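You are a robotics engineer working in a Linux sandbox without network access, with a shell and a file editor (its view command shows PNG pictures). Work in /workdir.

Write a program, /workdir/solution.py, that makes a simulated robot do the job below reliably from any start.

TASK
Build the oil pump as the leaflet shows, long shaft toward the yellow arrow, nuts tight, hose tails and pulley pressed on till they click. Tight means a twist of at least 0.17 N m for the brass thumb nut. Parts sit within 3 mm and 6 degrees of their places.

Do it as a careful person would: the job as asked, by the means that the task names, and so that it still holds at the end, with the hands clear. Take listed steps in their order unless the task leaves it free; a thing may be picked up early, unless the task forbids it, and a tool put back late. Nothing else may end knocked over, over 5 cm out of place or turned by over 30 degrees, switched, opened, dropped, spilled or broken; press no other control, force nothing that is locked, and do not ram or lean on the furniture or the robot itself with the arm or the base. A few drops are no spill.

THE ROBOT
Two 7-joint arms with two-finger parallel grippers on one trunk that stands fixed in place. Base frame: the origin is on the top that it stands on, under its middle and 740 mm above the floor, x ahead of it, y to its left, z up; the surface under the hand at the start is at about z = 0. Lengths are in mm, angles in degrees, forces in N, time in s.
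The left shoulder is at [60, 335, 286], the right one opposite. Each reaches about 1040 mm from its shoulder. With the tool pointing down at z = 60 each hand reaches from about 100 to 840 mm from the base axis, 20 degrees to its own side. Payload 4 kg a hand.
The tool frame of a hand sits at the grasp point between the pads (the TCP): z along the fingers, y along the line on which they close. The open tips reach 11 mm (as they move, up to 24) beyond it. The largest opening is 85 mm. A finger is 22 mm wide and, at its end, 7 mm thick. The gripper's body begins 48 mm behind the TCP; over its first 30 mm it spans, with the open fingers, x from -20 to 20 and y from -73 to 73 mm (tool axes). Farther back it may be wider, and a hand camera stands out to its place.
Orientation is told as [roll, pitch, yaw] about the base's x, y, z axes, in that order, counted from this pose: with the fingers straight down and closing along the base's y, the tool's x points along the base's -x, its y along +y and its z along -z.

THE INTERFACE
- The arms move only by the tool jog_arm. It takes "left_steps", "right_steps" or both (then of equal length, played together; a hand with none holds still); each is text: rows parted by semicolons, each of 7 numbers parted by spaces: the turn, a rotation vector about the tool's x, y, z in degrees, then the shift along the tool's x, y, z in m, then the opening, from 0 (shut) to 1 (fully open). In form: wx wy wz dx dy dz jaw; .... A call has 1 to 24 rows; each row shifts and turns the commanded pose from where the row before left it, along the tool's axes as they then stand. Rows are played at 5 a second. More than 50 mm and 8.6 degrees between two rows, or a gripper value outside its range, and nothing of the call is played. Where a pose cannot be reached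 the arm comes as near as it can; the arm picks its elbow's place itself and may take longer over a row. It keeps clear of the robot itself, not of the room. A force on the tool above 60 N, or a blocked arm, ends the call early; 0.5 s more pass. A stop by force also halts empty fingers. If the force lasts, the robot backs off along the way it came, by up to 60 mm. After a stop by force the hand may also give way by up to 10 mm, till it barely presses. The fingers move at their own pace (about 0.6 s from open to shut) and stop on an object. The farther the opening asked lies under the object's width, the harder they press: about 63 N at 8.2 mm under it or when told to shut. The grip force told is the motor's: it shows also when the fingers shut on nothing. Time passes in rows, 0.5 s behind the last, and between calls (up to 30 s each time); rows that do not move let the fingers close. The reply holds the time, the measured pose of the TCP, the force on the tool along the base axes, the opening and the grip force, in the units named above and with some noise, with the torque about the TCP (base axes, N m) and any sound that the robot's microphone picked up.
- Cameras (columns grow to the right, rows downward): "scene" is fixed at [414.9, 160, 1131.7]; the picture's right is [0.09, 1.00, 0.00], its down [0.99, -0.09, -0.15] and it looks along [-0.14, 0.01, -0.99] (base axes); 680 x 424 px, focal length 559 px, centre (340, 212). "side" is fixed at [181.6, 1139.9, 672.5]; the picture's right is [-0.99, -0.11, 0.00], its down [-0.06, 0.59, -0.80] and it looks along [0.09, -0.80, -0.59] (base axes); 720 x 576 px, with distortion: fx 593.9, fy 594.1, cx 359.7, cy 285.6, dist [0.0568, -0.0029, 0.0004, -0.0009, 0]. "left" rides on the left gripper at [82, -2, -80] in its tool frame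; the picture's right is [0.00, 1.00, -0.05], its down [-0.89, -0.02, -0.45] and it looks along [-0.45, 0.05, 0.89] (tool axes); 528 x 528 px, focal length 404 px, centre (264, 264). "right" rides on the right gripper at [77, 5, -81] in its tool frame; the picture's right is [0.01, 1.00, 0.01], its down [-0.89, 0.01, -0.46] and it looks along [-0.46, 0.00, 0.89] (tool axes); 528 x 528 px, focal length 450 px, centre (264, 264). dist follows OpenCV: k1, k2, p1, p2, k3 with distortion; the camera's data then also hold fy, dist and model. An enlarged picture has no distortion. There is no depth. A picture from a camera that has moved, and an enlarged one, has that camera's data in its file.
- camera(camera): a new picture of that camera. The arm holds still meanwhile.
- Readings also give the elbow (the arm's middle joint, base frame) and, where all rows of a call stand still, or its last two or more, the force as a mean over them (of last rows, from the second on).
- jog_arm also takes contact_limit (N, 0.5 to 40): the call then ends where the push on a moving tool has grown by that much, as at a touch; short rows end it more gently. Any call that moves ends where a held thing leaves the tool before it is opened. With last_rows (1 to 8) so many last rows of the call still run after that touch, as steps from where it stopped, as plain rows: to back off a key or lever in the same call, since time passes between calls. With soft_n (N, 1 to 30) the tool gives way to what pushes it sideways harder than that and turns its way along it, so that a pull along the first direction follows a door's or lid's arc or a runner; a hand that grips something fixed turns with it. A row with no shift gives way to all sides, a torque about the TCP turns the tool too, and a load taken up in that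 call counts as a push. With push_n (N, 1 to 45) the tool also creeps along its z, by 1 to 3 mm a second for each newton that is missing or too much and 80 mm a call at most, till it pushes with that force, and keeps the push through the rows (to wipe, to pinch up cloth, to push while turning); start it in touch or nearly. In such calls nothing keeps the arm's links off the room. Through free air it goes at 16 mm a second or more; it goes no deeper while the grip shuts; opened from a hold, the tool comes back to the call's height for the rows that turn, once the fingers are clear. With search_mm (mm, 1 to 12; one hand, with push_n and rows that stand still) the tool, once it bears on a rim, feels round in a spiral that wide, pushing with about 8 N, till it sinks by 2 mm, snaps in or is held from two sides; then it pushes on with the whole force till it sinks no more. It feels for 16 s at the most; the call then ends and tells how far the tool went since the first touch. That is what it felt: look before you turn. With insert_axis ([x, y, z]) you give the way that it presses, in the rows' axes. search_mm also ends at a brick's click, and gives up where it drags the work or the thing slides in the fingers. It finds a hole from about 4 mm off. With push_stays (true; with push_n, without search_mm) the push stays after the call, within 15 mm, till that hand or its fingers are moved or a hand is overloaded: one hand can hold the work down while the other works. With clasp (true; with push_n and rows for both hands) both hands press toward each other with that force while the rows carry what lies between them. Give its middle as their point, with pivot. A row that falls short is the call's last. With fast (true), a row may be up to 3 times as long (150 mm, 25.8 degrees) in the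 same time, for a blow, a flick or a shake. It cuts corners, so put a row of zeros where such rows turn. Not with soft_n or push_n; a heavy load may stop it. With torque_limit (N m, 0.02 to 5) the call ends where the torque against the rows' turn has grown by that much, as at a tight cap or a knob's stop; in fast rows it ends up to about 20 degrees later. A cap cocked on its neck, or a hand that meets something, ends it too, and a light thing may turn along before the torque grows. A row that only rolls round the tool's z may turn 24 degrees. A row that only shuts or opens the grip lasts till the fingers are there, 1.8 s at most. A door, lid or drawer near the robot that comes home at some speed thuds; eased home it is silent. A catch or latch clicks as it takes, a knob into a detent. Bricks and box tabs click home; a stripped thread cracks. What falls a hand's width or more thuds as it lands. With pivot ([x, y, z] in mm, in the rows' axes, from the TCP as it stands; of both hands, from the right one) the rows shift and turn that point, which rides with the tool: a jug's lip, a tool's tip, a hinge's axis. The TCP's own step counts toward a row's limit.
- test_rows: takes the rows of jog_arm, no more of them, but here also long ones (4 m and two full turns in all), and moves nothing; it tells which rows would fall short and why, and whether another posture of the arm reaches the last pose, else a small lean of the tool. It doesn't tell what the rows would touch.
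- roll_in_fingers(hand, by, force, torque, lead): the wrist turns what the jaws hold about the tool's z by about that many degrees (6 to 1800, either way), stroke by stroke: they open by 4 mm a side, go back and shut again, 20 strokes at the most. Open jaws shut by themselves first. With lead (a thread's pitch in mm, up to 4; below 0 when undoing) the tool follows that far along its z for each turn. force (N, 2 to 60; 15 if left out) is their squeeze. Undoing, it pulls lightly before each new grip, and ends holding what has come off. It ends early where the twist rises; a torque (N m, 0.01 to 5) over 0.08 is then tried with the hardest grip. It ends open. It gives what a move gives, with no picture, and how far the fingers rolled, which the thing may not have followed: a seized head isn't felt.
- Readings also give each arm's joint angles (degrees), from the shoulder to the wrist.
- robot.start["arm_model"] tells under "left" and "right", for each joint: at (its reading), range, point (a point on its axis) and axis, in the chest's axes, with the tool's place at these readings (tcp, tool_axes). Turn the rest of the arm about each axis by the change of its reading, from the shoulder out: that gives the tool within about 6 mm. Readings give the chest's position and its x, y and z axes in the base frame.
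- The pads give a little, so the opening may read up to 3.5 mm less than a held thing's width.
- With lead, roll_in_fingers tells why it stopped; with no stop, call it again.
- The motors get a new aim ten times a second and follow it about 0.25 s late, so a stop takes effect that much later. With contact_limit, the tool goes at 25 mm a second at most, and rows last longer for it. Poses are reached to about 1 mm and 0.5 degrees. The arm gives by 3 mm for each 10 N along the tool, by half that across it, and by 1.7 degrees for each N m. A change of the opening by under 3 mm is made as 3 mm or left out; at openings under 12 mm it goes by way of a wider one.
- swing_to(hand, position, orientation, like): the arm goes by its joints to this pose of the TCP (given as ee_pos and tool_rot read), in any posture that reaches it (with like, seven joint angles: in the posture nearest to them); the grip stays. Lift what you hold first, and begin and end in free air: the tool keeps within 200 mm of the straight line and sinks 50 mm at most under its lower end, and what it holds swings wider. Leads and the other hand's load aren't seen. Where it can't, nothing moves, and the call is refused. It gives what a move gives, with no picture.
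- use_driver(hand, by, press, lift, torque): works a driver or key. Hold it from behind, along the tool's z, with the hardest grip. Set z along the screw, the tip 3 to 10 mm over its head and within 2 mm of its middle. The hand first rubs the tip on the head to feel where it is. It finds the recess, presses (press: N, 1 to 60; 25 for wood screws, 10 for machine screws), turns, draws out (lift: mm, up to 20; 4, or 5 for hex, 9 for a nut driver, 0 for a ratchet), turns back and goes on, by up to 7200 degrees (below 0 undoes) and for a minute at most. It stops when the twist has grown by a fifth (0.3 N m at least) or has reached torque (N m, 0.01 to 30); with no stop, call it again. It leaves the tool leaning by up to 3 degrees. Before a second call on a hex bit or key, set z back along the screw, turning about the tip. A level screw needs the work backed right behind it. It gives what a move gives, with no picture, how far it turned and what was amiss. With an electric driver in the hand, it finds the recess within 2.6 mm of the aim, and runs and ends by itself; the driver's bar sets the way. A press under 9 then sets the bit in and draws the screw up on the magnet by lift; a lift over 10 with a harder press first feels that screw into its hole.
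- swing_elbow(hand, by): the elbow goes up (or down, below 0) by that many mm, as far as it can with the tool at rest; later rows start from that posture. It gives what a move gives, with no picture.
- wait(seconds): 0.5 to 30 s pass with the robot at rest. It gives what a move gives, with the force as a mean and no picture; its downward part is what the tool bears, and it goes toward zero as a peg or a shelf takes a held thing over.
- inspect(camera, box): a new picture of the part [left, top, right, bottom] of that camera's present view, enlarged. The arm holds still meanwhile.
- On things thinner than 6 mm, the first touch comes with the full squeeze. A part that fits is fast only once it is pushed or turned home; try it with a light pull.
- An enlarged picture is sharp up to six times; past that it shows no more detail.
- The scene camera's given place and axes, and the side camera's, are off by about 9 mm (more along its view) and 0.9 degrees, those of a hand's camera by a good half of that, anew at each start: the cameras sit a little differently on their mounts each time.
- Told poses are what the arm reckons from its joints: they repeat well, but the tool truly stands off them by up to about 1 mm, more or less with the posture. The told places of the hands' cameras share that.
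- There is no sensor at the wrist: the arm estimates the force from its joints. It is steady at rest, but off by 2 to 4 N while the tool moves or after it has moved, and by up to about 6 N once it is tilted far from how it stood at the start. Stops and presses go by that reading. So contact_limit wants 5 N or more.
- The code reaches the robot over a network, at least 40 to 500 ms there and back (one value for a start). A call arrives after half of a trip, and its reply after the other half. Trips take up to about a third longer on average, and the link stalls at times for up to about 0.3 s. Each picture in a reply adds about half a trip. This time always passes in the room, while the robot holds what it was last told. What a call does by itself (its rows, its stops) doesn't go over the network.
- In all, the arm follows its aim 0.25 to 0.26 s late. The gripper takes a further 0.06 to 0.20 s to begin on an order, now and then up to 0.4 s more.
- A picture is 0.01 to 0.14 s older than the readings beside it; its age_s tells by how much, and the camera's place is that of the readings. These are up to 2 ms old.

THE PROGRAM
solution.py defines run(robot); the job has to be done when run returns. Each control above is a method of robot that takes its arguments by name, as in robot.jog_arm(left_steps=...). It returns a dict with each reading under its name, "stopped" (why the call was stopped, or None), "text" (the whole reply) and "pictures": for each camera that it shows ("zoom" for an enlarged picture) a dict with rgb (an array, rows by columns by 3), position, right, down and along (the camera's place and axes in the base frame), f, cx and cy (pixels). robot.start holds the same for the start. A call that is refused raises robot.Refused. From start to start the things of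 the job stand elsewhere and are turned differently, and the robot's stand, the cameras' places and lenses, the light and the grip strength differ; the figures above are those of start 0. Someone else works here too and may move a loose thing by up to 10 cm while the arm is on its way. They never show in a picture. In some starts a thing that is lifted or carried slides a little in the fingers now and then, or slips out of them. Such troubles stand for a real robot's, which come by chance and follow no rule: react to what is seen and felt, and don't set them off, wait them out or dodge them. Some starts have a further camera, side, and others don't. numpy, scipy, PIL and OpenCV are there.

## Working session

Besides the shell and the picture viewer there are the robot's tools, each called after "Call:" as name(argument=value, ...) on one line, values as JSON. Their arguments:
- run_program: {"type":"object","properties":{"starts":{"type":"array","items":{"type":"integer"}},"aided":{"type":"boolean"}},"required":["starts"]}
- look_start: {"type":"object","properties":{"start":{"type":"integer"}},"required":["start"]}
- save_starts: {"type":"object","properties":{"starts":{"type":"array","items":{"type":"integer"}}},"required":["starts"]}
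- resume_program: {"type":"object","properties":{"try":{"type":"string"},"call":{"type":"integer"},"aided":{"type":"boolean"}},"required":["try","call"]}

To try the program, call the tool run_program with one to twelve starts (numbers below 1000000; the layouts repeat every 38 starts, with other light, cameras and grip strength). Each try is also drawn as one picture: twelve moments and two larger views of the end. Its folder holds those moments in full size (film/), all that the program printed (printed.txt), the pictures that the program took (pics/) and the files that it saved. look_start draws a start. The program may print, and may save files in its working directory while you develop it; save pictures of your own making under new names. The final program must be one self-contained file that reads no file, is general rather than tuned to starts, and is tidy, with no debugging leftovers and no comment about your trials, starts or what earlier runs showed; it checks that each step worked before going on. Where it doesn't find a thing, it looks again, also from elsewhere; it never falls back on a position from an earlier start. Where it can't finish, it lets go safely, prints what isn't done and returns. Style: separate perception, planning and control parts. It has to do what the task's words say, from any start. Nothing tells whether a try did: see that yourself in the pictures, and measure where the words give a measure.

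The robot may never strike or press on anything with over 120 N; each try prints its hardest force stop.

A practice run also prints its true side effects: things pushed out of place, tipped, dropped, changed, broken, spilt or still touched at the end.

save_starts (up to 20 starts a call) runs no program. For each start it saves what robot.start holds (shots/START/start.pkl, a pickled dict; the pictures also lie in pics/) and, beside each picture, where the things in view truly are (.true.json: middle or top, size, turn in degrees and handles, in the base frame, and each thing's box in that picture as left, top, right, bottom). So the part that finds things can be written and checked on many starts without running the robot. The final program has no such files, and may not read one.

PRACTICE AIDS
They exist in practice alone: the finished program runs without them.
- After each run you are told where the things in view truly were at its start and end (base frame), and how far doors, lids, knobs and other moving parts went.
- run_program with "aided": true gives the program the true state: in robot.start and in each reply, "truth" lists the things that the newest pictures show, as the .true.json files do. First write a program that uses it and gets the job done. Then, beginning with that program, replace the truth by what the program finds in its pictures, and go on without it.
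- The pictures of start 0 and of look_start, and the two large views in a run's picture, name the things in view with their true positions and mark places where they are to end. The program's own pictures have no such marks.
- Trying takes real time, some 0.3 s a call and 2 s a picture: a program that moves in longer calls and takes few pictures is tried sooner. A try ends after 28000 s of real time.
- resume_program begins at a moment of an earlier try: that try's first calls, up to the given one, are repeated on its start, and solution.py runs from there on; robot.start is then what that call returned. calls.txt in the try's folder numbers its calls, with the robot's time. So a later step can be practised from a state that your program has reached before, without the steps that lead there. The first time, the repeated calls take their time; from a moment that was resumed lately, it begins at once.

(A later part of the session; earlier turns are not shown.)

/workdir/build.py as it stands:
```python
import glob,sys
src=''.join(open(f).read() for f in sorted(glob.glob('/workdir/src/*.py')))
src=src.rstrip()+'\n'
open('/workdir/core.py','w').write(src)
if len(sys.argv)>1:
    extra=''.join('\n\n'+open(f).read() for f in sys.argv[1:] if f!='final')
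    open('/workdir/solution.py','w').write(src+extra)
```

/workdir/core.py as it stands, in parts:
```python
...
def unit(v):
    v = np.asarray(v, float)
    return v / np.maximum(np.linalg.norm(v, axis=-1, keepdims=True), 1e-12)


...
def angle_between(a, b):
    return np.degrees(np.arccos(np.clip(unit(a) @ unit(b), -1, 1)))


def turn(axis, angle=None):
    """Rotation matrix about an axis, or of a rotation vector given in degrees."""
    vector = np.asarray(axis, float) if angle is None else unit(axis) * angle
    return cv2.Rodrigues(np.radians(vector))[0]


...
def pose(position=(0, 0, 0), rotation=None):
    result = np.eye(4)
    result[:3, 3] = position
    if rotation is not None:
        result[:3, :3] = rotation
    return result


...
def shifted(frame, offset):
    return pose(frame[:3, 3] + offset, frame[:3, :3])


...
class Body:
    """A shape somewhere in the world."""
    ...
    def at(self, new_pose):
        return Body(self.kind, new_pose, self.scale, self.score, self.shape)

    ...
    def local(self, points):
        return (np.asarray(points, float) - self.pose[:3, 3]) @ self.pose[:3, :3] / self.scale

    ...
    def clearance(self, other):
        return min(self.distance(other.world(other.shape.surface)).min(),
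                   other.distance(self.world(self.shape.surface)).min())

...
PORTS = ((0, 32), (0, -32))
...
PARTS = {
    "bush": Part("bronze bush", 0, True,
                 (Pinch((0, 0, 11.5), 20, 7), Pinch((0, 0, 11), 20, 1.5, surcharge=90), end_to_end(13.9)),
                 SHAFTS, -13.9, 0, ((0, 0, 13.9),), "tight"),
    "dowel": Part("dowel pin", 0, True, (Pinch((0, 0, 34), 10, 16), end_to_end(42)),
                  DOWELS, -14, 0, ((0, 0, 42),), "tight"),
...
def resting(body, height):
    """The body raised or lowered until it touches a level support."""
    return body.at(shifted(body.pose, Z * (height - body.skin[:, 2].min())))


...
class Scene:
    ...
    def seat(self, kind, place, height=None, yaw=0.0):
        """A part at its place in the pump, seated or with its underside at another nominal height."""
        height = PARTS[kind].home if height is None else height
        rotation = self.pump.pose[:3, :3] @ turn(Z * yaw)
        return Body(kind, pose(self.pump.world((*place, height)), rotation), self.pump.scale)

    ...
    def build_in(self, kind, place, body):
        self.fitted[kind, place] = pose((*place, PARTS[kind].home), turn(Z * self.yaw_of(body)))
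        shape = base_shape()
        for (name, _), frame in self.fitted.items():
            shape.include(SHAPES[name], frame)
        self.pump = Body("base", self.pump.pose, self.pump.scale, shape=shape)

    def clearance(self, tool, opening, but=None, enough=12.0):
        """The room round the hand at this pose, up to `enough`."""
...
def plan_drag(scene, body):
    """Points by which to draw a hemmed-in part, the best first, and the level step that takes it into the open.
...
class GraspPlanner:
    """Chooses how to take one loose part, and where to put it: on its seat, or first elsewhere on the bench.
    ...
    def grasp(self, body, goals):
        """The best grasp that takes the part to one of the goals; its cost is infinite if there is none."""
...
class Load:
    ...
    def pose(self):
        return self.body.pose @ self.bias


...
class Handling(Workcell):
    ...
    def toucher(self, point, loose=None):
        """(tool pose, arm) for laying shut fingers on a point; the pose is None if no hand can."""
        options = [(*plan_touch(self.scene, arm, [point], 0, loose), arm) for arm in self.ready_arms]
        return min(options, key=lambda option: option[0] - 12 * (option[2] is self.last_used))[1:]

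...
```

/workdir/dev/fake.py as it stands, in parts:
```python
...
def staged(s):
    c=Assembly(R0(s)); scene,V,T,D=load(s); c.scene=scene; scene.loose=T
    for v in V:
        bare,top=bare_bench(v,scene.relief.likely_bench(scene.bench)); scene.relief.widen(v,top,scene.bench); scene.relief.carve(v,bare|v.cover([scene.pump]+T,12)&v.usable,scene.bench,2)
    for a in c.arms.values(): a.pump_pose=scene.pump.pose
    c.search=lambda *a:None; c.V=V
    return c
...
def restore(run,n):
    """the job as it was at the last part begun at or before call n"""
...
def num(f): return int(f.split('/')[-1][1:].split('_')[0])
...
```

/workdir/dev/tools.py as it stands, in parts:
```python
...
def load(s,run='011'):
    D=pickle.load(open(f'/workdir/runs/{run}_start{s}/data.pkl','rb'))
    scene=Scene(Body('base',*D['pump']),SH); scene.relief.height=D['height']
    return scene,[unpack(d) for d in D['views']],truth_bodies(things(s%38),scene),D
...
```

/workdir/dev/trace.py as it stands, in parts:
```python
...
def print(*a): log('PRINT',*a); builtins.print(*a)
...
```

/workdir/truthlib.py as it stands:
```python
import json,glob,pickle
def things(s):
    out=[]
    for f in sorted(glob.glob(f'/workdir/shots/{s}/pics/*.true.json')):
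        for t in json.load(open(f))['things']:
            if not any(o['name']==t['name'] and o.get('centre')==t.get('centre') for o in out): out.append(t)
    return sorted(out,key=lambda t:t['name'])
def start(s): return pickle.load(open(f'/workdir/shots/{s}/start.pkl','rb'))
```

```bash
cd /workdir && diff -r src src_032; export OMP_NUM_THREADS=1; cat > dev/g1.py <<'E'
from fake import *
for run,n in (('032_start1541',581),('025_start1037',645)):
    c=restore(run,n); sc=c.scene
    for body in [b for b in sc.loose if b.kind=='hose tail' and np.linalg.norm(b.middle-sc.pump.middle)<130]:
        pts,step=plan_drag(sc,body); print(run,np.round(pts,1),step.round(1),sc.pump.local(body.middle).round(1))
        top=pts[1]
        for back,down in ((0,0),(2,0),(4.5,0),(4.5,1),(6,1.5),(9,3)):
            t=time.time(); tool,arm=c.toucher(top-unit(step)*back-down*Z,body)
            print('  ',back,down,None if tool is None else (arm.hand,round(angle_between(tool[:3,2],-Z)),round(sc.clearance(tool,0,body,9),1)),round(time.time()-t,1))
E
cd dev && timeout 500 python3 g1.py
```

```text
diff -r src/50_plan.py src_032/50_plan.py
216,219c216
<     """Points by which to draw a hemmed-in part, the best first, and the level step that takes it into the open.
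< 
<     A narrow part would roll from under the fingertips, so they are best hooked behind its top.
<     """
---
>     """Points on top of a hemmed-in part, and the level step that takes the part farthest into the open."""
233,235c230,231
<     behind, *tops = [top(share * step) for share in (-0.5, 0, 0.25, 0.5)]
<     hooks = [tops[0] - step / 2 - 3 * Z] if behind[2] < tops[0][2] - 1 else []
<     return hooks + [point for point in tops if point[2] > tops[0][2] - 1], step
---
>     tops = [top(share * step) for share in (0, 0.25, 0.5)]
>     return [point for point in tops if point[2] > tops[0][2] - 1], step
diff -r src/80_job.py src_032/80_job.py
48,50c48,50
<     def toucher(self, point, loose=None):
<         """(tool pose, arm) for laying shut fingers on a point; the pose is None if no hand can."""
<         options = [(*plan_touch(self.scene, arm, [point], 0, loose), arm) for arm in self.ready_arms]
---
>     def toucher(self, points, loose=None):
>         """(tool pose, arm) for laying shut fingers on one of these points; the pose is None if no hand can."""
>         options = [(*plan_touch(self.scene, arm, points, 0, loose), arm) for arm in self.ready_arms]
55,59c55,57
<         points, step = plan_drag(self.scene, body)
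<         for point in points:
<             tool, arm = self.toucher(point, body)
<             if tool is None:
<                 continue
---
>         tops, step = plan_drag(self.scene, body)
>         tool, arm = self.toucher(tops, body)
>         if tool is not None:
68d65
<             break
350c347
<         tool, arm = self.toucher(seat.world(crown))
---
>         tool, arm = self.toucher([seat.world(crown)])
032_start1541 [[257.4  74.2  10.9]
 [248.7  71.9  13.9]] [-17.4  -4.7   0. ] [-39.9  67.3 -21.7]
   0 0 ('right', 20, np.float64(2.9)) 0.6
   2 0 ('right', 30, np.float64(1.7)) 0.4
   4.5 0 ('right', 40, np.float64(0.6)) 0.5
   4.5 1 ('right', 40, np.float64(0.6)) 0.5
   6 1.5 None 0.5
   9 3 None 0.5
025_start1037 [[162.8 -37.2   6.2]
 [154.1 -34.9   9.2]] [-17.4   4.7   0. ] [ -3.5  66.3 -21.7]
   0 0 ('left', 20, np.float64(0.5)) 0.7
   2 0 None 0.4
   4.5 0 None 0.4
   4.5 1 None 0.4
   6 1.5 None 0.4
   9 3 None 0.4
```

```bash
cd /workdir && cp src_032/*.py src/ && python3 build.py final && export OMP_NUM_THREADS=1; cat > dev/g2.py <<'E'
from fake import *
from multiprocessing import Pool
def one(s):
    c=staged(s); sc=c.scene; out=[]
    for kind,part in PARTS.items():
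        if kind=='hose tail': break
        for p in part.places: sc.build_in(kind,p,sc.seat(kind,p))
    keep=[b for b in sc.loose if b.kind in('block','pulley')]
    rng=np.random.default_rng(s)
    for side in (1,-1):
        for x in (-40,0,40):
            P=sc.pump.pose@pose(np.array([x+rng.uniform(-15,15),side*66.3,0])*sc.pump.scale,turn(Z*rng.choice([0,180]))@turn(Y*96))
            b=Body('hose tail',P,sc.pump.scale); b=resting(b.at(shifted(P,P[:3,3]-b.middle)),sc.bench)
            if any(b.clearance(k)<0 for k in keep): out.append('-'); continue
            sc.loose=keep+[b]
            pl=GraspPlanner(sc,c.ready_arms,b,PORTS[0])
            if np.isfinite(pl.grasp(b,pl.bench_goals).cost): out.append('g'); continue
            tops,step=plan_drag(sc,b); tool,arm=c.toucher(tops,b)
            out.append('X' if tool is None else 'd%.0f'%sc.clearance(tool,0,b,9))
    return s,sc.pump.pose[:2,3].round(),out
if __name__=='__main__':
    for r in Pool(2).imap(one,range(int(sys.argv[1]),int(sys.argv[2]))): print(r[0],r[1],' '.join(r[2]),flush=True)
E
cd dev && timeout 570 python3 g2.py 0 38
```

```text
multiprocessing.pool.RemoteTraceback: 
"""
Traceback (most recent call last):
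  File "/workdir/dev/g2.py", line 4, in one
    c=staged(s); sc=c.scene; out=[]
  File "/workdir/dev/fake.py", line 20, in staged
    c=Assembly(R0(s)); scene,V,T,D=load(s); c.scene=scene; scene.loose=T
                                   ~~~~^^^
  File "/workdir/dev/tools.py", line 61, in load
    D=pickle.load(open(f'/workdir/runs/{run}_start{s}/data.pkl','rb'))
                  ~~~~^^^^^^^^^^^^^^^^^^^^^^^^^^^^^^^^^^^^^^^^^^^^^^^
FileNotFoundError: [Errno 2] No such file or directory: '/workdir/runs/011_start0/data.pkl'
"""

The above exception was the direct cause of the following exception:

Traceback (most recent call last):
  File "/workdir/dev/g2.py", line 22, in <module>
    for r in Pool(2).imap(one,range(int(sys.argv[1]),int(sys.argv[2]))): print(r[0],r[1],' '.join(r[2]),flush=True)
             ~~~~~~~~~~~~^^^^^^^^^^^^^^^^^^^^^^^^^^^^^^^^^^^^^^^^^^^^^^
FileNotFoundError: [Errno 2] No such file or directory: '/workdir/runs/011_start0/data.pkl'
```

```bash
cd /workdir && export OMP_NUM_THREADS=1; cat > dev/g2.py <<'E'
from fake import *
from multiprocessing import Pool
import os,re
RUNS={}
for r in sorted(os.listdir('/workdir/runs')):
    m=re.match(r'(\d+)_start(\d+)',r)
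    if m and int(m[1]) in (24,25,27,29,31,32) and len(glob.glob(f'/workdir/runs/{r}/s*_hose*.pkl'))==2: RUNS[int(m[2])%38]=r
def one(s):
    run=RUNS[s]; c=restore(run,max(num(f) for f in glob.glob(f'/workdir/runs/{run}/s*_hose*.pkl'))); sc=c.scene; out=[]
    keep=[b for b in sc.loose if b.kind in('block','pulley')]
    rng=np.random.default_rng(s)
    for side in (1,-1):
        side*=np.sign(sc.pump.pose[0,1])
        for x in (-40,0,40):
            P=sc.pump.pose@pose(np.array([x+rng.uniform(-15,15),side*66.3,0])*sc.pump.scale,turn(Z*rng.choice([0,180]))@turn(Y*96))
            b=Body('hose tail',P,sc.pump.scale); b=resting(b.at(shifted(P,P[:3,3]-b.middle)),sc.bench)
            if any(b.clearance(k)<0 for k in keep): out.append('-'); continue
            sc.loose=keep+[b]
            pl=GraspPlanner(sc,c.ready_arms,b,PORTS[1])
            if np.isfinite(pl.grasp(b,pl.bench_goals).cost): out.append('g'); continue
            tops,step=plan_drag(sc,b); tool,arm=c.toucher(tops,b)
            out.append('X' if tool is None else 'd%.0f'%sc.clearance(tool,0,b,9))
    return s,sc.pump.pose[:2,3].round(),out
if __name__=='__main__':
    for r in Pool(2).imap(one,sorted(RUNS)): print(r[0],r[1],' '.join(r[2]),flush=True)
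E
cd dev && timeout 570 python3 g2.py
```

```text
0 [329. 269.] g g g g g g
1 [320.  99.] g g g g g g
2 [270. -25.] g g g g g g
3 [300. 108.] g g g g g g
4 [314.  12.] g g g g g g
5 [ 433. -242.] g g g g g g
6 [310. 111.] g g g g g g
7 [293.  -8.] g g g g g g
8 [304. -36.] g g g g g g
9 [292. -93.] g g g g g g
10 [269. 249.] g g g g d1 X
11 [317. -39.] g g g g g g
12 [320.  85.] g g g g g g
13 [ 303. -268.] g g g d3 g g
14 [276. -63.] g g g g g g
15 [296.  13.] g g g g g g
16 [257. -11.] g g g g g g
17 [247.  12.] g g g g g g
18 [476. -70.] g g g g g g
19 [ 329. -226.] g g g g g g
20 [308.  -7.] g g g g g g
21 [320. 104.] g g g g g g
```

```bash
cd /workdir && pkill -f g2.py; python3 build.py final && cmp solution.py final_a.py && echo same && wc -l solution.py && md5sum solution.py && tail -12 solution.py; ps aux | grep -c "python3 g2"
```

```text
same
2897 solution.py
316453c52abfbbd10a1a63e9545e05fa  solution.py
            self.last_used.travel(plan_parking(self.scene, self.last_used, busy))


def run(robot):
    job = Assembly(robot)
    try:
        job.build()
        print("The oil pump is built.")
    except (Setback, robot.Refused) as trouble:
        print(f"Stopped: {trouble}. Not fitted: {', '.join(job.unfinished())}.")
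    with contextlib.suppress(Setback, robot.Refused):
        job.clear_hands()
1
```

Call:
run_program(starts=[2040,2041,2042,2043,2044,2045,2046,2047,2048,2049])

```text
start 2040: the program ran to its end; ended at 1744 s after 672 calls; force stops 0; side effects: none; picture: runs/035_start2040/film.png
truly, at the start (base frame, mm): gear case middle [315.0, 505.0, 0.0], turned -80.0 degrees; pump cover middle [524.0, 337.0, 3.0], turned -116.0 degrees; long shaft gear middle [415.0, 105.0, 32.0], turned -6.0 degrees; short shaft gear middle [464.0, -276.0, 13.0], turned -50.0 degrees; bronze bush middle [390.0, -199.0, -3.0], turned -20.0 degrees; dowel pin middle [272.0, -244.0, 16.0], turned 86.0 degrees; bronze bush middle [190.0, -66.0, -3.0], turned 168.0 degrees; dowel pin middle [276.0, -287.0, 16.0], turned -162.0 degrees; hose tail middle [274.0, -402.0, -1.0], turned 88.0 degrees; hose tail middle [391.0, -122.0, -1.0], turned 68.0 degrees; brass thumb nut middle [298.0, 223.0, 1.0], turned -180.0 degrees; brass thumb nut middle [250.0, 210.0, 1.0], turned -173.0 degrees; brass thumb nut middle [157.0, 402.0, 1.0], turned 162.0 degrees; brass thumb nut middle [236.0, 374.0, 1.0], turned 36.0 degrees; belt pulley middle [137.0, -187.0, -2.0], turned -157.0 degrees; oil pump leaflet middle [593.0, 43.0, 123.0], turned -80.0 degrees
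truly, at the end (base frame, mm): gear case middle [292.0, 26.0, 33.0], turned -87.0 degrees; pump cover middle [292.0, 26.0, 55.0], turned -87.0 degrees; long shaft gear middle [292.0, 43.0, 52.0], turned 88.0 degrees; short shaft gear middle [294.0, 9.0, 33.0], turned 45.0 degrees; bronze bush middle [292.0, 43.0, 16.0], turned 22.0 degrees; dowel pin middle [290.0, 76.0, 30.0], turned 88.0 degrees; bronze bush middle [293.0, 9.0, 16.0], turned -122.0 degrees; dowel pin middle [295.0, -24.0, 30.0], turned -159.0 degrees; hose tail middle [262.0, 24.0, 65.0], turned -162.0 degrees; hose tail middle [323.0, 27.0, 65.0], turned 63.0 degrees; brass thumb nut middle [257.0, 72.0, 62.0], turned 1.0 degrees; brass thumb nut middle [328.0, -20.0, 62.0], turned -66.0 degrees; brass thumb nut middle [263.0, -24.0, 62.0], turned -98.0 degrees; brass thumb nut middle [322.0, 76.0, 62.0], turned 145.0 degrees; belt pulley middle [292.0, 43.0, 90.0], turned 162.0 degrees; parts block middle [290.0, -199.0, -1.0], turned -84.0 degrees
Trying again: the bronze bush was not gripped.
The oil pump is built.

start 2041: the program ran to its end; ended at 1357 s after 655 calls; force stops 0; side effects: none; picture: runs/035_start2041/film.png
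truly, at the start (base frame, mm): gear case middle [439.0, 231.0, 1.0], turned -14.0 degrees; pump cover middle [264.0, 165.0, 4.0], turned 7.0 degrees; long shaft gear middle [473.0, -402.0, 33.0], turned 91.0 degrees; short shaft gear middle [328.0, -473.0, 13.0], turned -147.0 degrees; bronze bush middle [400.0, 139.0, -2.0], turned 149.0 degrees; dowel pin middle [235.0, -307.0, 17.0], turned 32.0 degrees; bronze bush middle [459.0, -314.0, -2.0], turned -46.0 degrees; dowel pin middle [227.0, -350.0, 17.0], turned -36.0 degrees; hose tail middle [378.0, -98.0, -1.0], turned 54.0 degrees; hose tail middle [64.0, -236.0, -1.0], turned -167.0 degrees; brass thumb nut middle [146.0, 52.0, 1.0], turned 106.0 degrees; brass thumb nut middle [318.0, 319.0, 1.0], turned 125.0 degrees; brass thumb nut middle [393.0, 55.0, 1.0], turned 79.0 degrees; brass thumb nut middle [429.0, 410.0, 1.0], turned 135.0 degrees; belt pulley middle [408.0, -30.0, -1.0], turned 157.0 degrees; jerrycan cap middle [565.0, -640.0, 181.0], turned -80.0 degrees
truly, at the end (base frame, mm): gear case middle [301.0, -33.0, 34.0], turned -97.0 degrees; pump cover middle [301.0, -33.0, 57.0], turned -97.0 degrees; long shaft gear middle [303.0, -16.0, 54.0], turned -81.0 degrees; short shaft gear middle [299.0, -51.0, 34.0], turned -23.0 degrees; bronze bush middle [303.0, -16.0, 17.0], turned 23.0 degrees; dowel pin middle [307.0, 17.0, 31.0], turned 41.0 degrees; bronze bush middle [299.0, -51.0, 17.0], turned 51.0 degrees; dowel pin middle [295.0, -84.0, 31.0], turned -43.0 degrees; hose tail middle [270.0, -30.0, 67.0], turned 22.0 degrees; hose tail middle [332.0, -37.0, 67.0], turned 39.0 degrees; brass thumb nut middle [340.0, 11.0, 64.0], turned 48.0 degrees; brass thumb nut middle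 [262.0, -78.0, 64.0], turned 31.0 degrees; brass thumb nut middle [274.0, 19.0, 64.0], turned 32.0 degrees; brass thumb nut middle [328.0, -86.0, 64.0], turned 31.0 degrees; belt pulley middle [303.0, -16.0, 92.0], turned -150.0 degrees; jerrycan cap middle [565.0, -640.0, 181.0], turned -80.0 degrees
Trying again: the pump cover was not gripped.
The oil pump is built.

start 2042: the program ran to its end; ended at 1489 s after 721 calls; force stops 0; side effects: none; picture: runs/035_start2042/film.png
truly, at the start (base frame, mm): gear case middle [362.0, 126.0, 5.0], turned 146.0 degrees; pump cover middle [389.0, 299.0, 7.0], turned -87.0 degrees; long shaft gear middle [168.0, -179.0, 36.0], turned 133.0 degrees; short shaft gear middle [177.0, -70.0, 17.0], turned -19.0 degrees; bronze bush middle [386.0, -347.0, 1.0], turned -93.0 degrees; dowel pin middle [238.0, -397.0, 21.0], turned 71.0 degrees; bronze bush middle [247.0, 33.0, 1.0], turned 25.0 degrees; dowel pin middle [235.0, -441.0, 21.0], turned -90.0 degrees; hose tail middle [388.0, -69.0, 3.0], turned 32.0 degrees; hose tail middle [408.0, -202.0, 3.0], turned 42.0 degrees; brass thumb nut middle [180.0, 93.0, 5.0], turned 23.0 degrees; brass thumb nut middle [261.0, 229.0, 5.0], turned -107.0 degrees; brass thumb nut middle [188.0, -21.0, 5.0], turned -160.0 degrees; brass thumb nut middle [379.0, -438.0, 5.0], turned 22.0 degrees; belt pulley middle [164.0, -525.0, 2.0], turned 38.0 degrees; oil pump leaflet middle [583.0, -112.0, 137.0], turned -87.0 degrees
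truly, at the end (base frame, mm): gear case middle [288.0, -87.0, 37.0], turned 92.0 degrees; pump cover middle [288.0, -88.0, 60.0], turned -88.0 degrees; long shaft gear middle [288.0, -70.0, 57.0], turned 120.0 degrees; short shaft gear middle [289.0, -105.0, 37.0], turned -61.0 degrees; bronze bush middle [289.0, -105.0, 21.0], turned 45.0 degrees; dowel pin middle [290.0, -138.0, 34.0], turned 70.0 degrees; bronze bush middle [288.0, -70.0, 21.0], turned 58.0 degrees; dowel pin middle [286.0, -37.0, 34.0], turned 18.0 degrees; hose tail middle [257.0, -88.0, 70.0], turned -118.0 degrees; hose tail middle [319.0, -87.0, 70.0], turned -118.0 degrees; brass thumb nut middle [323.0, -135.0, 67.0], turned 171.0 degrees; brass thumb nut middle [257.0, -137.0, 67.0], turned 10.0 degrees; brass thumb nut middle [253.0, -41.0, 67.0], turned -118.0 degrees; brass thumb nut middle [319.0, -38.0, 67.0], turned -90.0 degrees; belt pulley middle [288.0, -70.0, 95.0], turned 131.0 degrees; jerrycan cap middle [630.0, -654.0, 185.0], turned -50.0 degrees
Trying again: the dowel pin slipped out of the fingers.
Trying again: the hose tail slipped out of the fingers.
Trying again: the hose tail slipped out of the fingers.
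The oil pump is built.

start 2043: the program ran to its end; ended at 1492 s after 726 calls; force stops 0; side effects: none; picture: runs/035_start2043/film.png
truly, at the start (base frame, mm): gear case middle [331.0, 181.0, 8.0], turned -30.0 degrees; pump cover middle [518.0, 326.0, 11.0], turned -116.0 degrees; long shaft gear middle [148.0, -33.0, 41.0], turned -23.0 degrees; short shaft gear middle [201.0, -121.0, 21.0], turned 112.0 degrees; bronze bush middle [404.0, -60.0, 5.0], turned 21.0 degrees; dowel pin middle [275.0, -331.0, 25.0], turned -110.0 degrees; bronze bush middle [154.0, -322.0, 5.0], turned -43.0 degrees; dowel pin middle [281.0, -375.0, 25.0], turned 37.0 degrees; hose tail middle [185.0, -198.0, 6.0], turned -112.0 degrees; hose tail middle [415.0, -183.0, 6.0], turned 56.0 degrees; brass thumb nut middle [286.0, 307.0, 9.0], turned 99.0 degrees; brass thumb nut middle [105.0, 60.0, 9.0], turned -87.0 degrees; brass thumb nut middle [213.0, 304.0, 9.0], turned 138.0 degrees; brass thumb nut middle [374.0, 387.0, 9.0], turned -49.0 degrees; belt pulley middle [412.0, -398.0, 6.0], turned -86.0 degrees; oil pump leaflet middle [602.0, -136.0, 134.0], turned -83.0 degrees
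truly, at the end (base frame, mm): gear case middle [307.0, -38.0, 42.0], turned 89.0 degrees; pump cover middle [307.0, -38.0, 64.0], turned -91.0 degrees; long shaft gear middle [307.0, -20.0, 61.0], turned -56.0 degrees; short shaft gear middle [306.0, -56.0, 41.0], turned 142.0 degrees; bronze bush middle [307.0, -20.0, 25.0], turned 89.0 degrees; dowel pin middle [308.0, 13.0, 39.0], turned -66.0 degrees; bronze bush middle [306.0, -56.0, 25.0], turned 152.0 degrees; dowel pin middle [305.0, -89.0, 39.0], turned 81.0 degrees; hose tail middle [338.0, -39.0, 75.0], turned -61.0 degrees; hose tail middle [275.0, -37.0, 75.0], turned -46.0 degrees; brass thumb nut middle [274.0, 12.0, 72.0], turned -160.0 degrees; brass thumb nut middle [341.0, 10.0, 72.0], turned 60.0 degrees; brass thumb nut middle [339.0, -88.0, 72.0], turned -83.0 degrees; brass thumb nut middle [272.0, -86.0, 72.0], turned -57.0 degrees; belt pulley middle [307.0, -20.0, 100.0], turned 18.0 degrees; jerrycan cap middle [566.0, -650.0, 188.0], turned -87.0 degrees
Trying again: the short shaft gear was not gripped.
Trying again: the short shaft gear slipped out of the fingers.
Trying again: the brass thumb nut slipped out of the fingers.
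The oil pump is built.

start 2044: the program ran to its end; ended at 5060 s after 2946 calls; force stops 3, the hardest at 91 N; side effects: none; picture: runs/035_start2044/film.png
truly, at the start (base frame, mm): gear case middle [63.0, 154.0, 1.0], turned 56.0 degrees; pump cover middle [378.0, 227.0, 4.0], turned -72.0 degrees; long shaft gear middle [238.0, 20.0, 33.0], turned 84.0 degrees; short shaft gear middle [209.0, -105.0, 13.0], turned 21.0 degrees; bronze bush middle [349.0, 345.0, -2.0], turned 39.0 degrees; dowel pin middle [328.0, -290.0, 17.0], turned 14.0 degrees; bronze bush middle [449.0, 342.0, -2.0], turned 152.0 degrees; dowel pin middle [322.0, -333.0, 17.0], turned 67.0 degrees; hose tail middle [444.0, 65.0, -1.0], turned 101.0 degrees; hose tail middle [455.0, -258.0, -1.0], turned -69.0 degrees; brass thumb nut middle [201.0, 396.0, 1.0], turned 163.0 degrees; brass thumb nut middle [594.0, -304.0, 1.0], turned 112.0 degrees; brass thumb nut middle [255.0, 175.0, 1.0], turned -13.0 degrees; brass thumb nut middle [225.0, 69.0, 1.0], turned -165.0 degrees; belt pulley middle [424.0, -56.0, -1.0], turned -84.0 degrees; oil pump leaflet middle [593.0, -42.0, 119.0], turned -92.0 degrees
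truly, at the end (base frame, mm): gear case middle [304.0, 13.0, 34.0], turned 91.0 degrees; pump cover middle [303.0, 13.0, 56.0], turned -89.0 degrees; long shaft gear middle [303.0, 30.0, 53.0], turned 143.0 degrees; short shaft gear middle [304.0, -5.0, 34.0], turned -14.0 degrees; bronze bush middle [304.0, -5.0, 17.0], turned -6.0 degrees; dowel pin middle [302.0, 63.0, 31.0], turned 0.0 degrees; bronze bush middle [303.0, 30.0, 17.0], turned 152.0 degrees; dowel pin middle [305.0, -38.0, 31.0], turned 54.0 degrees; hose tail middle [272.0, 12.0, 66.0], turned -31.0 degrees; hose tail middle [334.0, 13.0, 66.0], turned -62.0 degrees; brass thumb nut middle [335.0, 62.0, 64.0], turned -91.0 degrees; brass thumb nut middle [272.0, -37.0, 64.0], turned -160.0 degrees; brass thumb nut middle [337.0, -35.0, 64.0], turned 19.0 degrees; brass thumb nut middle [269.0, 60.0, 64.0], turned 77.0 degrees; belt pulley middle [411.0, -12.0, -1.0], turned -48.0 degrees; jerrycan cap middle [651.0, -562.0, 181.0], turned -26.0 degrees
Trying again: the brass thumb nut slipped out of the fingers.
Trying again: the brass thumb nut did not go in.
Trying again: the brass thumb nut was not where it had been.
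Trying again: the brass thumb nut was not where it had been.
Trying again: the left hand did not get where it was sent.
Trying again: the left hand did not get where it was sent.
Trying again: the left hand did not get where it was sent.
Trying again: the hose tail was not where it had been.
Trying again: no hose tail was found.
Trying again: no hose tail was found.
Trying again: no hose tail was found.
Trying again: no hose tail was found.
Trying again: no hose tail was found.
Trying again: the right hand did not get where it was sent.
Trying again: the right hand did not get where it was sent.
Trying again: the hose tail was not gripped.
Trying again: no belt pulley was found.
Trying again: no belt pulley was found.
Trying again: no belt pulley was found.
Trying again: no belt pulley was found.
Trying again: no belt pulley was found.
Trying again: no belt pulley was found.
Trying again: no belt pulley was found.
Trying again: no belt pulley was found.
Trying again: no belt pulley was found.
Trying again: no belt pulley was found.
Trying again: no belt pulley was found.
Trying again: no belt pulley was found.
Trying again: no belt pulley was found.
Trying again: no belt pulley was found.
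Stopped: no belt pulley was found. Not fitted: belt pulley.

start 2045: the program ran to its end; ended at 1548 s after 702 calls; force stops 0; side effects: none; picture: runs/035_start2045/film.png
truly, at the start (base frame, mm): gear case middle [287.0, 96.0, 6.0], turned -157.0 degrees; pump cover middle [399.0, -41.0, 8.0], turned 9.0 degrees; long shaft gear middle [71.0, -434.0, 36.0], turned -87.0 degrees; short shaft gear middle [333.0, -274.0, 18.0], turned -180.0 degrees; bronze bush middle [392.0, -203.0, 3.0], turned 21.0 degrees; dowel pin middle [229.0, -513.0, 21.0], turned -26.0 degrees; bronze bush middle [250.0, 252.0, 3.0], turned -176.0 degrees; dowel pin middle [221.0, -554.0, 21.0], turned -84.0 degrees; hose tail middle [377.0, -553.0, 4.0], turned -82.0 degrees; hose tail middle [416.0, -281.0, 4.0], turned 11.0 degrees; brass thumb nut middle [129.0, 64.0, 6.0], turned 85.0 degrees; brass thumb nut middle [364.0, -498.0, 6.0], turned -125.0 degrees; brass thumb nut middle [89.0, -108.0, 6.0], turned 128.0 degrees; brass thumb nut middle [384.0, -332.0, 6.0], turned -91.0 degrees; belt pulley middle [396.0, -407.0, 4.0], turned -118.0 degrees; oil pump leaflet middle [579.0, -270.0, 125.0], turned -98.0 degrees
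truly, at the end (base frame, mm): gear case middle [275.0, -222.0, 37.0], turned -95.0 degrees; pump cover middle [275.0, -222.0, 59.0], turned -95.0 degrees; long shaft gear middle [276.0, -205.0, 56.0], turned 28.0 degrees; short shaft gear middle [273.0, -238.0, 37.0], turned 124.0 degrees; bronze bush middle [276.0, -205.0, 21.0], turned 9.0 degrees; dowel pin middle [271.0, -269.0, 34.0], turned 29.0 degrees; bronze bush middle [273.0, -238.0, 21.0], turned -170.0 degrees; dowel pin middle [279.0, -173.0, 34.0], turned -133.0 degrees; hose tail middle [245.0, -219.0, 68.0], turned 115.0 degrees; hose tail middle [304.0, -224.0, 68.0], turned 40.0 degrees; brass thumb nut middle [239.0, -265.0, 66.0], turned -66.0 degrees; brass thumb nut middle [247.0, -172.0, 66.0], turned 31.0 degrees; brass thumb nut middle [310.0, -178.0, 66.0], turned -88.0 degrees; brass thumb nut middle [302.0, -270.0, 66.0], turned 38.0 degrees; belt pulley middle [276.0, -205.0, 92.0], turned 27.0 degrees; parts block middle [259.0, -477.0, 5.0], turned -101.0 degrees
Trying again: the belt pulley was not gripped.
The oil pump is built.

start 2046: the program ran to its end; ended at 1791 s after 793 calls; force stops 0; side effects: none; picture: runs/035_start2046/film.png
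truly, at the start (base frame, mm): gear case middle [309.0, 282.0, 7.0], turned 176.0 degrees; pump cover middle [164.0, 144.0, 10.0], turned -172.0 degrees; long shaft gear middle [321.0, -161.0, 48.0], turned -145.0 degrees; short shaft gear middle [538.0, -416.0, 20.0], turned 50.0 degrees; bronze bush middle [361.0, -469.0, 4.0], turned 70.0 degrees; dowel pin middle [251.0, -375.0, 24.0], turned -18.0 degrees; bronze bush middle [446.0, -95.0, 4.0], turned 70.0 degrees; dowel pin middle [243.0, -418.0, 24.0], turned -10.0 degrees; hose tail middle [159.0, -262.0, 6.0], turned 58.0 degrees; hose tail middle [415.0, -389.0, 6.0], turned -54.0 degrees; brass thumb nut middle [211.0, -16.0, 8.0], turned -93.0 degrees; brass thumb nut middle [248.0, 44.0, 8.0], turned -144.0 degrees; brass thumb nut middle [321.0, 365.0, 8.0], turned -88.0 degrees; brass thumb nut middle [174.0, 280.0, 8.0], turned -53.0 degrees; belt pulley middle [421.0, -178.0, 5.0], turned 101.0 degrees; oil pump leaflet middle [617.0, -106.0, 123.0], turned -97.0 degrees
truly, at the end (base frame, mm): gear case middle [300.0, -66.0, 41.0], turned -84.0 degrees; pump cover middle [300.0, -66.0, 63.0], turned -84.0 degrees; long shaft gear middle [298.0, -49.0, 60.0], turned -137.0 degrees; short shaft gear middle [302.0, -84.0, 41.0], turned 59.0 degrees; bronze bush middle [298.0, -49.0, 24.0], turned -113.0 degrees; dowel pin middle [305.0, -117.0, 38.0], turned 17.0 degrees; bronze bush middle [302.0, -84.0, 24.0], turned 81.0 degrees; dowel pin middle [295.0, -16.0, 38.0], turned 100.0 degrees; hose tail middle [269.0, -69.0, 73.0], turned 35.0 degrees; hose tail middle [331.0, -63.0, 73.0], turned 65.0 degrees; brass thumb nut middle [272.0, -118.0, 71.0], turned 11.0 degrees; brass thumb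 nut middle [338.0, -112.0, 71.0], turned 130.0 degrees; brass thumb nut middle [262.0, -21.0, 71.0], turned -44.0 degrees; brass thumb nut middle [328.0, -15.0, 71.0], turned -16.0 degrees; belt pulley middle [298.0, -49.0, 99.0], turned -133.0 degrees; jerrycan cap middle [629.0, -638.0, 188.0], turned -88.0 degrees
Trying again: the brass thumb nut slipped out of the fingers.
Trying again: the brass thumb nut slipped out of the fingers.
Trying again: the hose tail slipped out of the fingers.
The oil pump is built.

start 2047: the program ran to its end; ended at 1440 s after 633 calls; force stops 0; side effects: none; picture: runs/035_start2047/film.png
truly, at the start (base frame, mm): gear case middle [254.0, 135.0, 6.0], turned -12.0 degrees; pump cover middle [385.0, 361.0, 9.0], turned 106.0 degrees; long shaft gear middle [126.0, -503.0, 38.0], turned -36.0 degrees; short shaft gear middle [369.0, -62.0, 18.0], turned 84.0 degrees; bronze bush middle [224.0, -330.0, 3.0], turned 40.0 degrees; dowel pin middle [286.0, -361.0, 22.0], turned 103.0 degrees; bronze bush middle [417.0, -349.0, 3.0], turned -22.0 degrees; dowel pin middle [284.0, -404.0, 22.0], turned -7.0 degrees; hose tail middle [486.0, -253.0, 4.0], turned 138.0 degrees; hose tail middle [410.0, -155.0, 4.0], turned 34.0 degrees; brass thumb nut middle [310.0, 205.0, 6.0], turned -25.0 degrees; brass thumb nut middle [152.0, 260.0, 6.0], turned -143.0 degrees; brass thumb nut middle [473.0, 54.0, 6.0], turned -50.0 degrees; brass thumb nut middle [160.0, 52.0, 6.0], turned 48.0 degrees; belt pulley middle [90.0, -153.0, 4.0], turned -153.0 degrees; parts block middle [311.0, -319.0, 5.0], turned -93.0 degrees
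truly, at the end (base frame, mm): gear case middle [306.0, -89.0, 38.0], turned 93.0 degrees; pump cover middle [307.0, -88.0, 61.0], turned -88.0 degrees; long shaft gear middle [306.0, -72.0, 58.0], turned 72.0 degrees; short shaft gear middle [307.0, -106.0, 38.0], turned 24.0 degrees; bronze bush middle [307.0, -106.0, 22.0], turned -8.0 degrees; dowel pin middle [309.0, -138.0, 35.0], turned 136.0 degrees; bronze bush middle [306.0, -72.0, 22.0], turned 124.0 degrees; dowel pin middle [304.0, -39.0, 35.0], turned 101.0 degrees; hose tail middle [276.0, -90.0, 70.0], turned 33.0 degrees; hose tail middle [337.0, -87.0, 70.0], turned 47.0 degrees; brass thumb nut middle [272.0, -43.0, 68.0], turned -20.0 degrees; brass thumb nut middle [277.0, -138.0, 68.0], turned 160.0 degrees; brass thumb nut middle [336.0, -40.0, 68.0], turned -120.0 degrees; brass thumb nut middle [341.0, -135.0, 68.0], turned 24.0 degrees; belt pulley middle [306.0, -72.0, 95.0], turned 149.0 degrees; parts block middle [311.0, -319.0, 5.0], turned -93.0 degrees
Trying again: the bronze bush was not gripped.
Trying again: the pump cover slipped out of the fingers.
The oil pump is built.

start 2048: the program ran to its end; ended at 560 s after 308 calls; force stops 0; side effects: none; picture: runs/035_start2048/film.png
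truly, at the start (base frame, mm): gear case middle [458.0, -162.0, 1.0], turned -116.0 degrees; pump cover middle [282.0, -233.0, 4.0], turned 22.0 degrees; long shaft gear middle [427.0, 112.0, 34.0], turned 165.0 degrees; short shaft gear middle [928.0, -184.0, 14.0], turned 72.0 degrees; bronze bush middle [830.0, 115.0, -2.0], turned 145.0 degrees; dowel pin middle [817.0, -30.0, 18.0], turned 4.0 degrees; bronze bush middle [697.0, 150.0, -2.0], turned -3.0 degrees; dowel pin middle [862.0, -27.0, 18.0], turned 4.0 degrees; hose tail middle [524.0, 134.0, 0.0], turned 1.0 degrees; hose tail middle [658.0, -178.0, 0.0], turned 84.0 degrees; brass thumb nut middle [484.0, 53.0, 2.0], turned -74.0 degrees; brass thumb nut middle [285.0, 191.0, 2.0], turned 38.0 degrees; brass thumb nut middle [281.0, 137.0, 2.0], turned 113.0 degrees; brass thumb nut middle [129.0, -131.0, 2.0], turned -48.0 degrees; belt pulley middle [628.0, 149.0, -1.0], turned -120.0 degrees; oil pump leaflet middle [536.0, 313.0, 126.0], turned 2.0 degrees
truly, at the end (base frame, mm): gear case middle [520.0, -10.0, 35.0], turned -175.0 degrees; pump cover middle [283.0, -290.0, 4.0], turned -138.0 degrees; long shaft gear middle [503.0, -11.0, 55.0], turned 154.0 degrees; short shaft gear middle [539.0, -8.0, 35.0], turned -164.0 degrees; bronze bush middle [538.0, -8.0, 18.0], turned 123.0 degrees; dowel pin middle [469.0, -14.0, 32.0], turned 84.0 degrees; bronze bush middle [502.0, -11.0, 18.0], turned -87.0 degrees; dowel pin middle [572.0, -6.0, 32.0], turned 9.0 degrees; hose tail middle [524.0, 134.0, 0.0], turned 1.0 degrees; hose tail middle [658.0, -178.0, 0.0], turned 84.0 degrees; brass thumb nut middle [484.0, 53.0, 2.0], turned -74.0 degrees; brass thumb nut middle [285.0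, 191.0, 2.0], turned 38.0 degrees; brass thumb nut middle [281.0, 137.0, 2.0], turned 113.0 degrees; brass thumb nut middle [129.0, -131.0, 2.0], turned -48.0 degrees; belt pulley middle [628.0, 149.0, -1.0], turned -120.0 degrees; oil pump leaflet middle [536.0, 313.0, 126.0], turned 2.0 degrees
Trying again: the left hand did not get where it was sent.
Trying again: the left hand did not get where it was sent.
Trying again: the left hand did not get where it was sent.
Trying again: the left hand did not get where it was sent.
Trying again: the left hand did not get where it was sent.
Trying again: the left hand did not get where it was sent.
Trying again: the left hand did not get where it was sent.
Trying again: the left hand did not get where it was sent.
Trying again: the left hand did not get where it was sent.
Trying again: the left hand did not get where it was sent.
Trying again: the left hand did not get where it was sent.
Trying again: the left hand did not get where it was sent.
Trying again: the left hand did not get where it was sent.
Trying again: the left hand did not get where it was sent.
Stopped: the left hand did not get where it was sent. Not fitted: pump cover, brass thumb nut, brass thumb nut, brass thumb nut, brass thumb nut, hose tail, hose tail, belt pulley.

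start 2049: the program ran to its end; ended at 1588 s after 733 calls; force stops 0; side effects: none; picture: runs/035_start2049/film.png
truly, at the start (base frame, mm): gear case middle [351.0, 594.0, 4.0], turned 82.0 degrees; pump cover middle [460.0, 332.0, 7.0], turned -87.0 degrees; long shaft gear middle [160.0, 28.0, 37.0], turned -125.0 degrees; short shaft gear middle [387.0, -84.0, 17.0], turned -85.0 degrees; bronze bush middle [454.0, 111.0, 1.0], turned 89.0 degrees; dowel pin middle [204.0, -195.0, 21.0], turned -129.0 degrees; bronze bush middle [207.0, 104.0, 1.0], turned 30.0 degrees; dowel pin middle [195.0, -238.0, 21.0], turned 22.0 degrees; hose tail middle [438.0, 26.0, 3.0], turned -34.0 degrees; hose tail middle [71.0, -228.0, 3.0], turned 35.0 degrees; brass thumb nut middle [180.0, -332.0, 5.0], turned 97.0 degrees; brass thumb nut middle [83.0, 209.0, 5.0], turned -127.0 degrees; brass thumb nut middle [330.0, 322.0, 5.0], turned -148.0 degrees; brass thumb nut middle [305.0, 249.0, 5.0], turned 138.0 degrees; belt pulley middle [493.0, -147.0, 2.0], turned -5.0 degrees; parts block middle [237.0, -156.0, 3.0], turned -102.0 degrees
truly, at the end (base frame, mm): gear case middle [320.0, 76.0, 38.0], turned -96.0 degrees; pump cover middle [320.0, 76.0, 61.0], turned -96.0 degrees; long shaft gear middle [322.0, 94.0, 58.0], turned -117.0 degrees; short shaft gear middle [319.0, 58.0, 38.0], turned -131.0 degrees; bronze bush middle [318.0, 58.0, 21.0], turned 99.0 degrees; dowel pin middle [326.0, 128.0, 35.0], turned -120.0 degrees; bronze bush middle [322.0, 94.0, 21.0], turned 53.0 degrees; dowel pin middle [314.0, 25.0, 35.0], turned 31.0 degrees; hose tail middle [352.0, 73.0, 72.0], turned 52.0 degrees; hose tail middle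 [289.0, 80.0, 72.0], turned 159.0 degrees; brass thumb nut middle [281.0, 31.0, 69.0], turned 33.0 degrees; brass thumb nut middle [359.0, 122.0, 69.0], turned 53.0 degrees; brass thumb nut middle [348.0, 23.0, 69.0], turned 70.0 degrees; brass thumb nut middle [292.0, 130.0, 69.0], turned 1.0 degrees; belt pulley middle [322.0, 94.0, 97.0], turned 15.0 degrees; small jerrycan middle [565.0, -531.0, 104.0], turned -23.0 degrees
Trying again: the short shaft gear slipped out of the fingers.
Trying again: the pump cover slipped out of the fingers.
Trying again: the brass thumb nut was not gripped.
Trying again: the brass thumb nut slipped out of the fingers.
The oil pump is built.
```

```bash
cd /workdir; ls runs/035_start2048 runs/035_start2048/film; ls runs/035_start2048/pics | wc -l; ls runs/035_start2048/pics | tail -8; tail -48 runs/035_start2048/calls.txt | cut -c1-200
```

```text
runs/035_start2048:
calls.txt
film
film.png
pics
printed.txt
solution.py

runs/035_start2048/film:
00_0s.png
01_34s.png
02_63s.png
03_82s.png
04_131s.png
05_164s.png
06_209s.png
07_259s.png
08_322s.png
09_380s.png
10_473s.png
11_560s.png
140
271_zoom.json
271_zoom.png
277_zoom.json
277_zoom.png
282_zoom.json
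282_zoom.png
286_zoom.json
286_zoom.png
261 477.4 s jog_arm
262 479.3 s jog_arm
263 480.4 s jog_arm
264 481.5 s jog_arm
265 483.4 s jog_arm
266 484.5 s jog_arm
267 485.6 s jog_arm
268 487.3 s jog_arm
269 488.5 s jog_arm
270 489.6 s jog_arm
271 491.6 s jog_arm
272 492.7 s jog_arm
273 493.7 s jog_arm
274 495.6 s jog_arm
275 496.8 s jog_arm
276 497.7 s jog_arm
277 499.7 s jog_arm
278 500.9 s jog_arm
279 501.9 s jog_arm
280 503.8 s jog_arm
281 505.3 s jog_arm
282 506.4 s jog_arm
283 507.4 s jog_arm
284 509.3 s jog_arm
285 510.6 s jog_arm
286 511.7 s jog_arm
287 513.6 s jog_arm
288 515.2 s jog_arm
289 516.2 s jog_arm
290 517.3 s jog_arm
291 519.2 s jog_arm
292 520.8 s jog_arm
293 521.8 s jog_arm
294 523.7 s jog_arm
295 525.5 s jog_arm
296 530.8 s swing_to
297 532.2 s jog_arm
298 533.7 s jog_arm
299 534.9 s jog_arm
300 538.6 s jog_arm
301 543.0 s jog_arm
302 544.2 s jog_arm
303 545.8 s jog_arm
304 551.0 s swing_to
305 552.0 s jog_arm
306 553.4 s jog_arm
307 558.7 s swing_to
308 560.1 s jog_arm
```

View /workdir/runs/035_start2048/film.png

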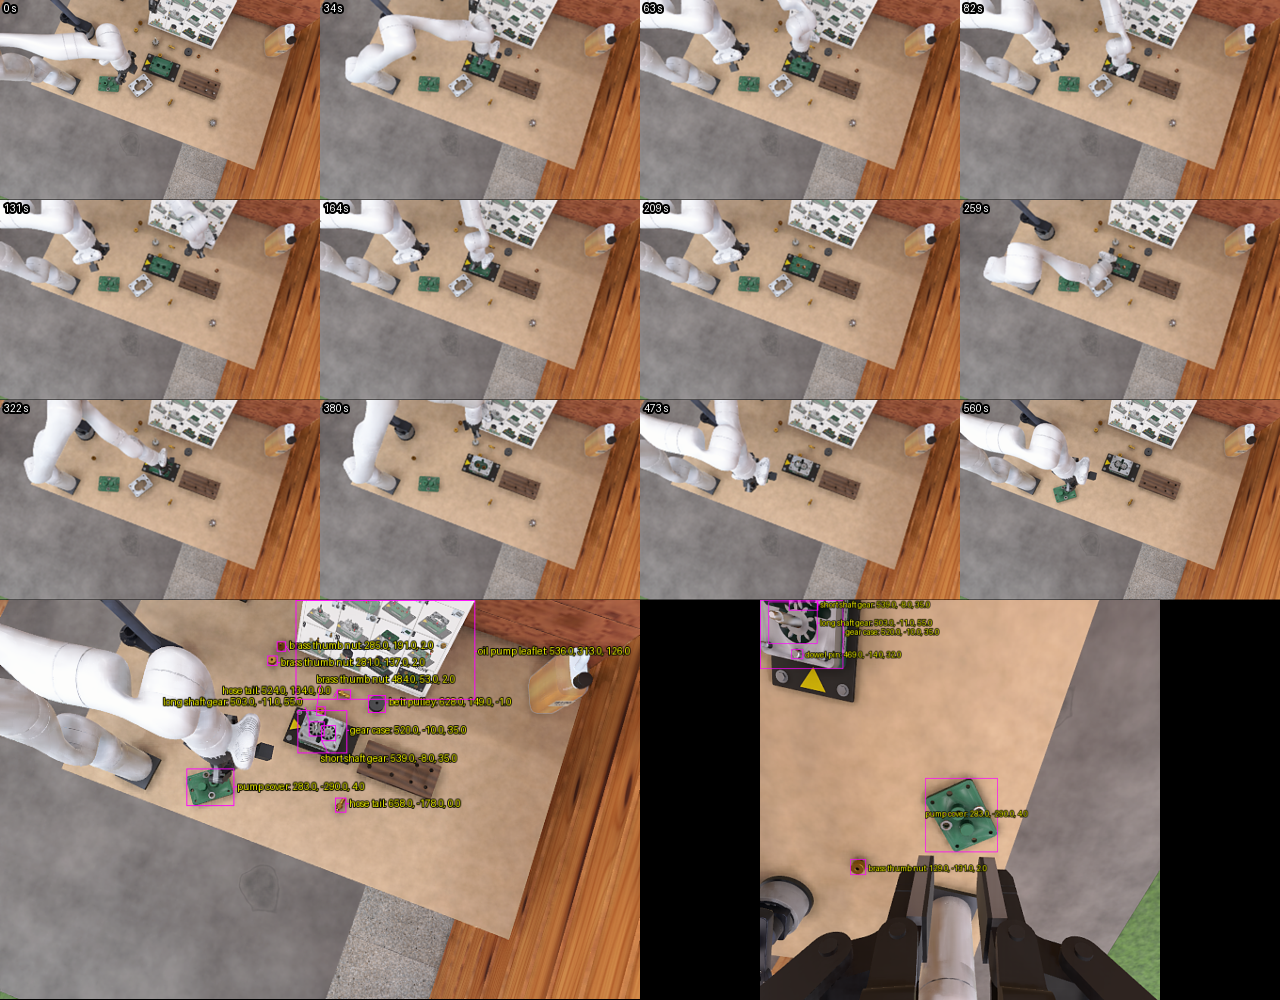

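```bash
cd /workdir; sed -n '238,262p' runs/035_start2048/calls.txt | tr '\n' ';'; echo; python3 - <<'E'
import json,glob,cv2,numpy as np
d='/workdir/runs/035_start2048/'
fs=sorted(glob.glob(d+'pics/*.json'))
for f in fs[-6:]:
    j=json.load(open(f)); print(f[-14:],{k:(np.round(v,2).tolist() if isinstance(v,list) else v) for k,v in j.items() if k in('position','along','right','t','age_s')})
ims=[cv2.imread(d+'film/10_473s.png'),cv2.imread(d+'film/11_560s.png')]
print(ims[0].shape)
h=ims[0].shape[0]
row2=[cv2.resize(cv2.imread(f[:-4]+'png'),(ims[0].shape[1]//2,)*2) for f in fs[-4:]]
cv2.imwrite('/workdir/v/a.png',np.vstack([np.hstack(ims),np.hstack(row2)]))
E
```

```text
238 436.9 s jog_arm;239 438.1 s jog_arm;240 439.7 s jog_arm;241 440.1 s inspect;242 444.7 s jog_arm;243 449.5 s swing_to;244 451.1 s jog_arm;245 451.4 s inspect;246 453.9 s jog_arm;247 456.9 s jog_arm;248 458.7 s jog_arm;249 459.0 s inspect;250 461.3 s jog_arm;251 462.8 s jog_arm;252 464.6 s jog_arm;253 467.1 s jog_arm;254 468.2 s jog_arm;255 469.2 s jog_arm;256 471.2 s jog_arm;257 472.3 s jog_arm;258 473.3 s jog_arm;259 475.2 s jog_arm;260 476.4 s jog_arm;261 477.4 s jog_arm;262 479.3 s jog_arm;
/264_zoom.json {'position': [808.6, -153.6, 48.2], 'right': [0.22, 0.98, -0.01], 'along': [0.91, -0.21, -0.36], 'age_s': 0.111}
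/269_zoom.json {'position': [582.0, -124.2, 109.4], 'right': [-0.92, -0.38, -0.02], 'along': [-0.35, 0.87, -0.35], 'age_s': 0.125}
/271_zoom.json {'position': [584.9, -123.0, 95.8], 'right': [-0.91, -0.4, -0.03], 'along': [-0.37, 0.86, -0.36], 'age_s': 0.128}
/277_zoom.json {'position': [585.5, -122.0, 115.7], 'right': [-0.91, -0.4, -0.03], 'along': [-0.37, 0.86, -0.36], 'age_s': 0.131}
/282_zoom.json {'position': [313.1, -305.0, 188.7], 'right': [-0.93, -0.36, -0.03], 'along': [-0.13, 0.44, -0.89], 'age_s': 0.122}
/286_zoom.json {'position': [313.5, -306.1, 98.9], 'right': [-0.93, -0.36, -0.03], 'along': [-0.13, 0.44, -0.89], 'age_s': 0.11}
(400, 640, 3)
```

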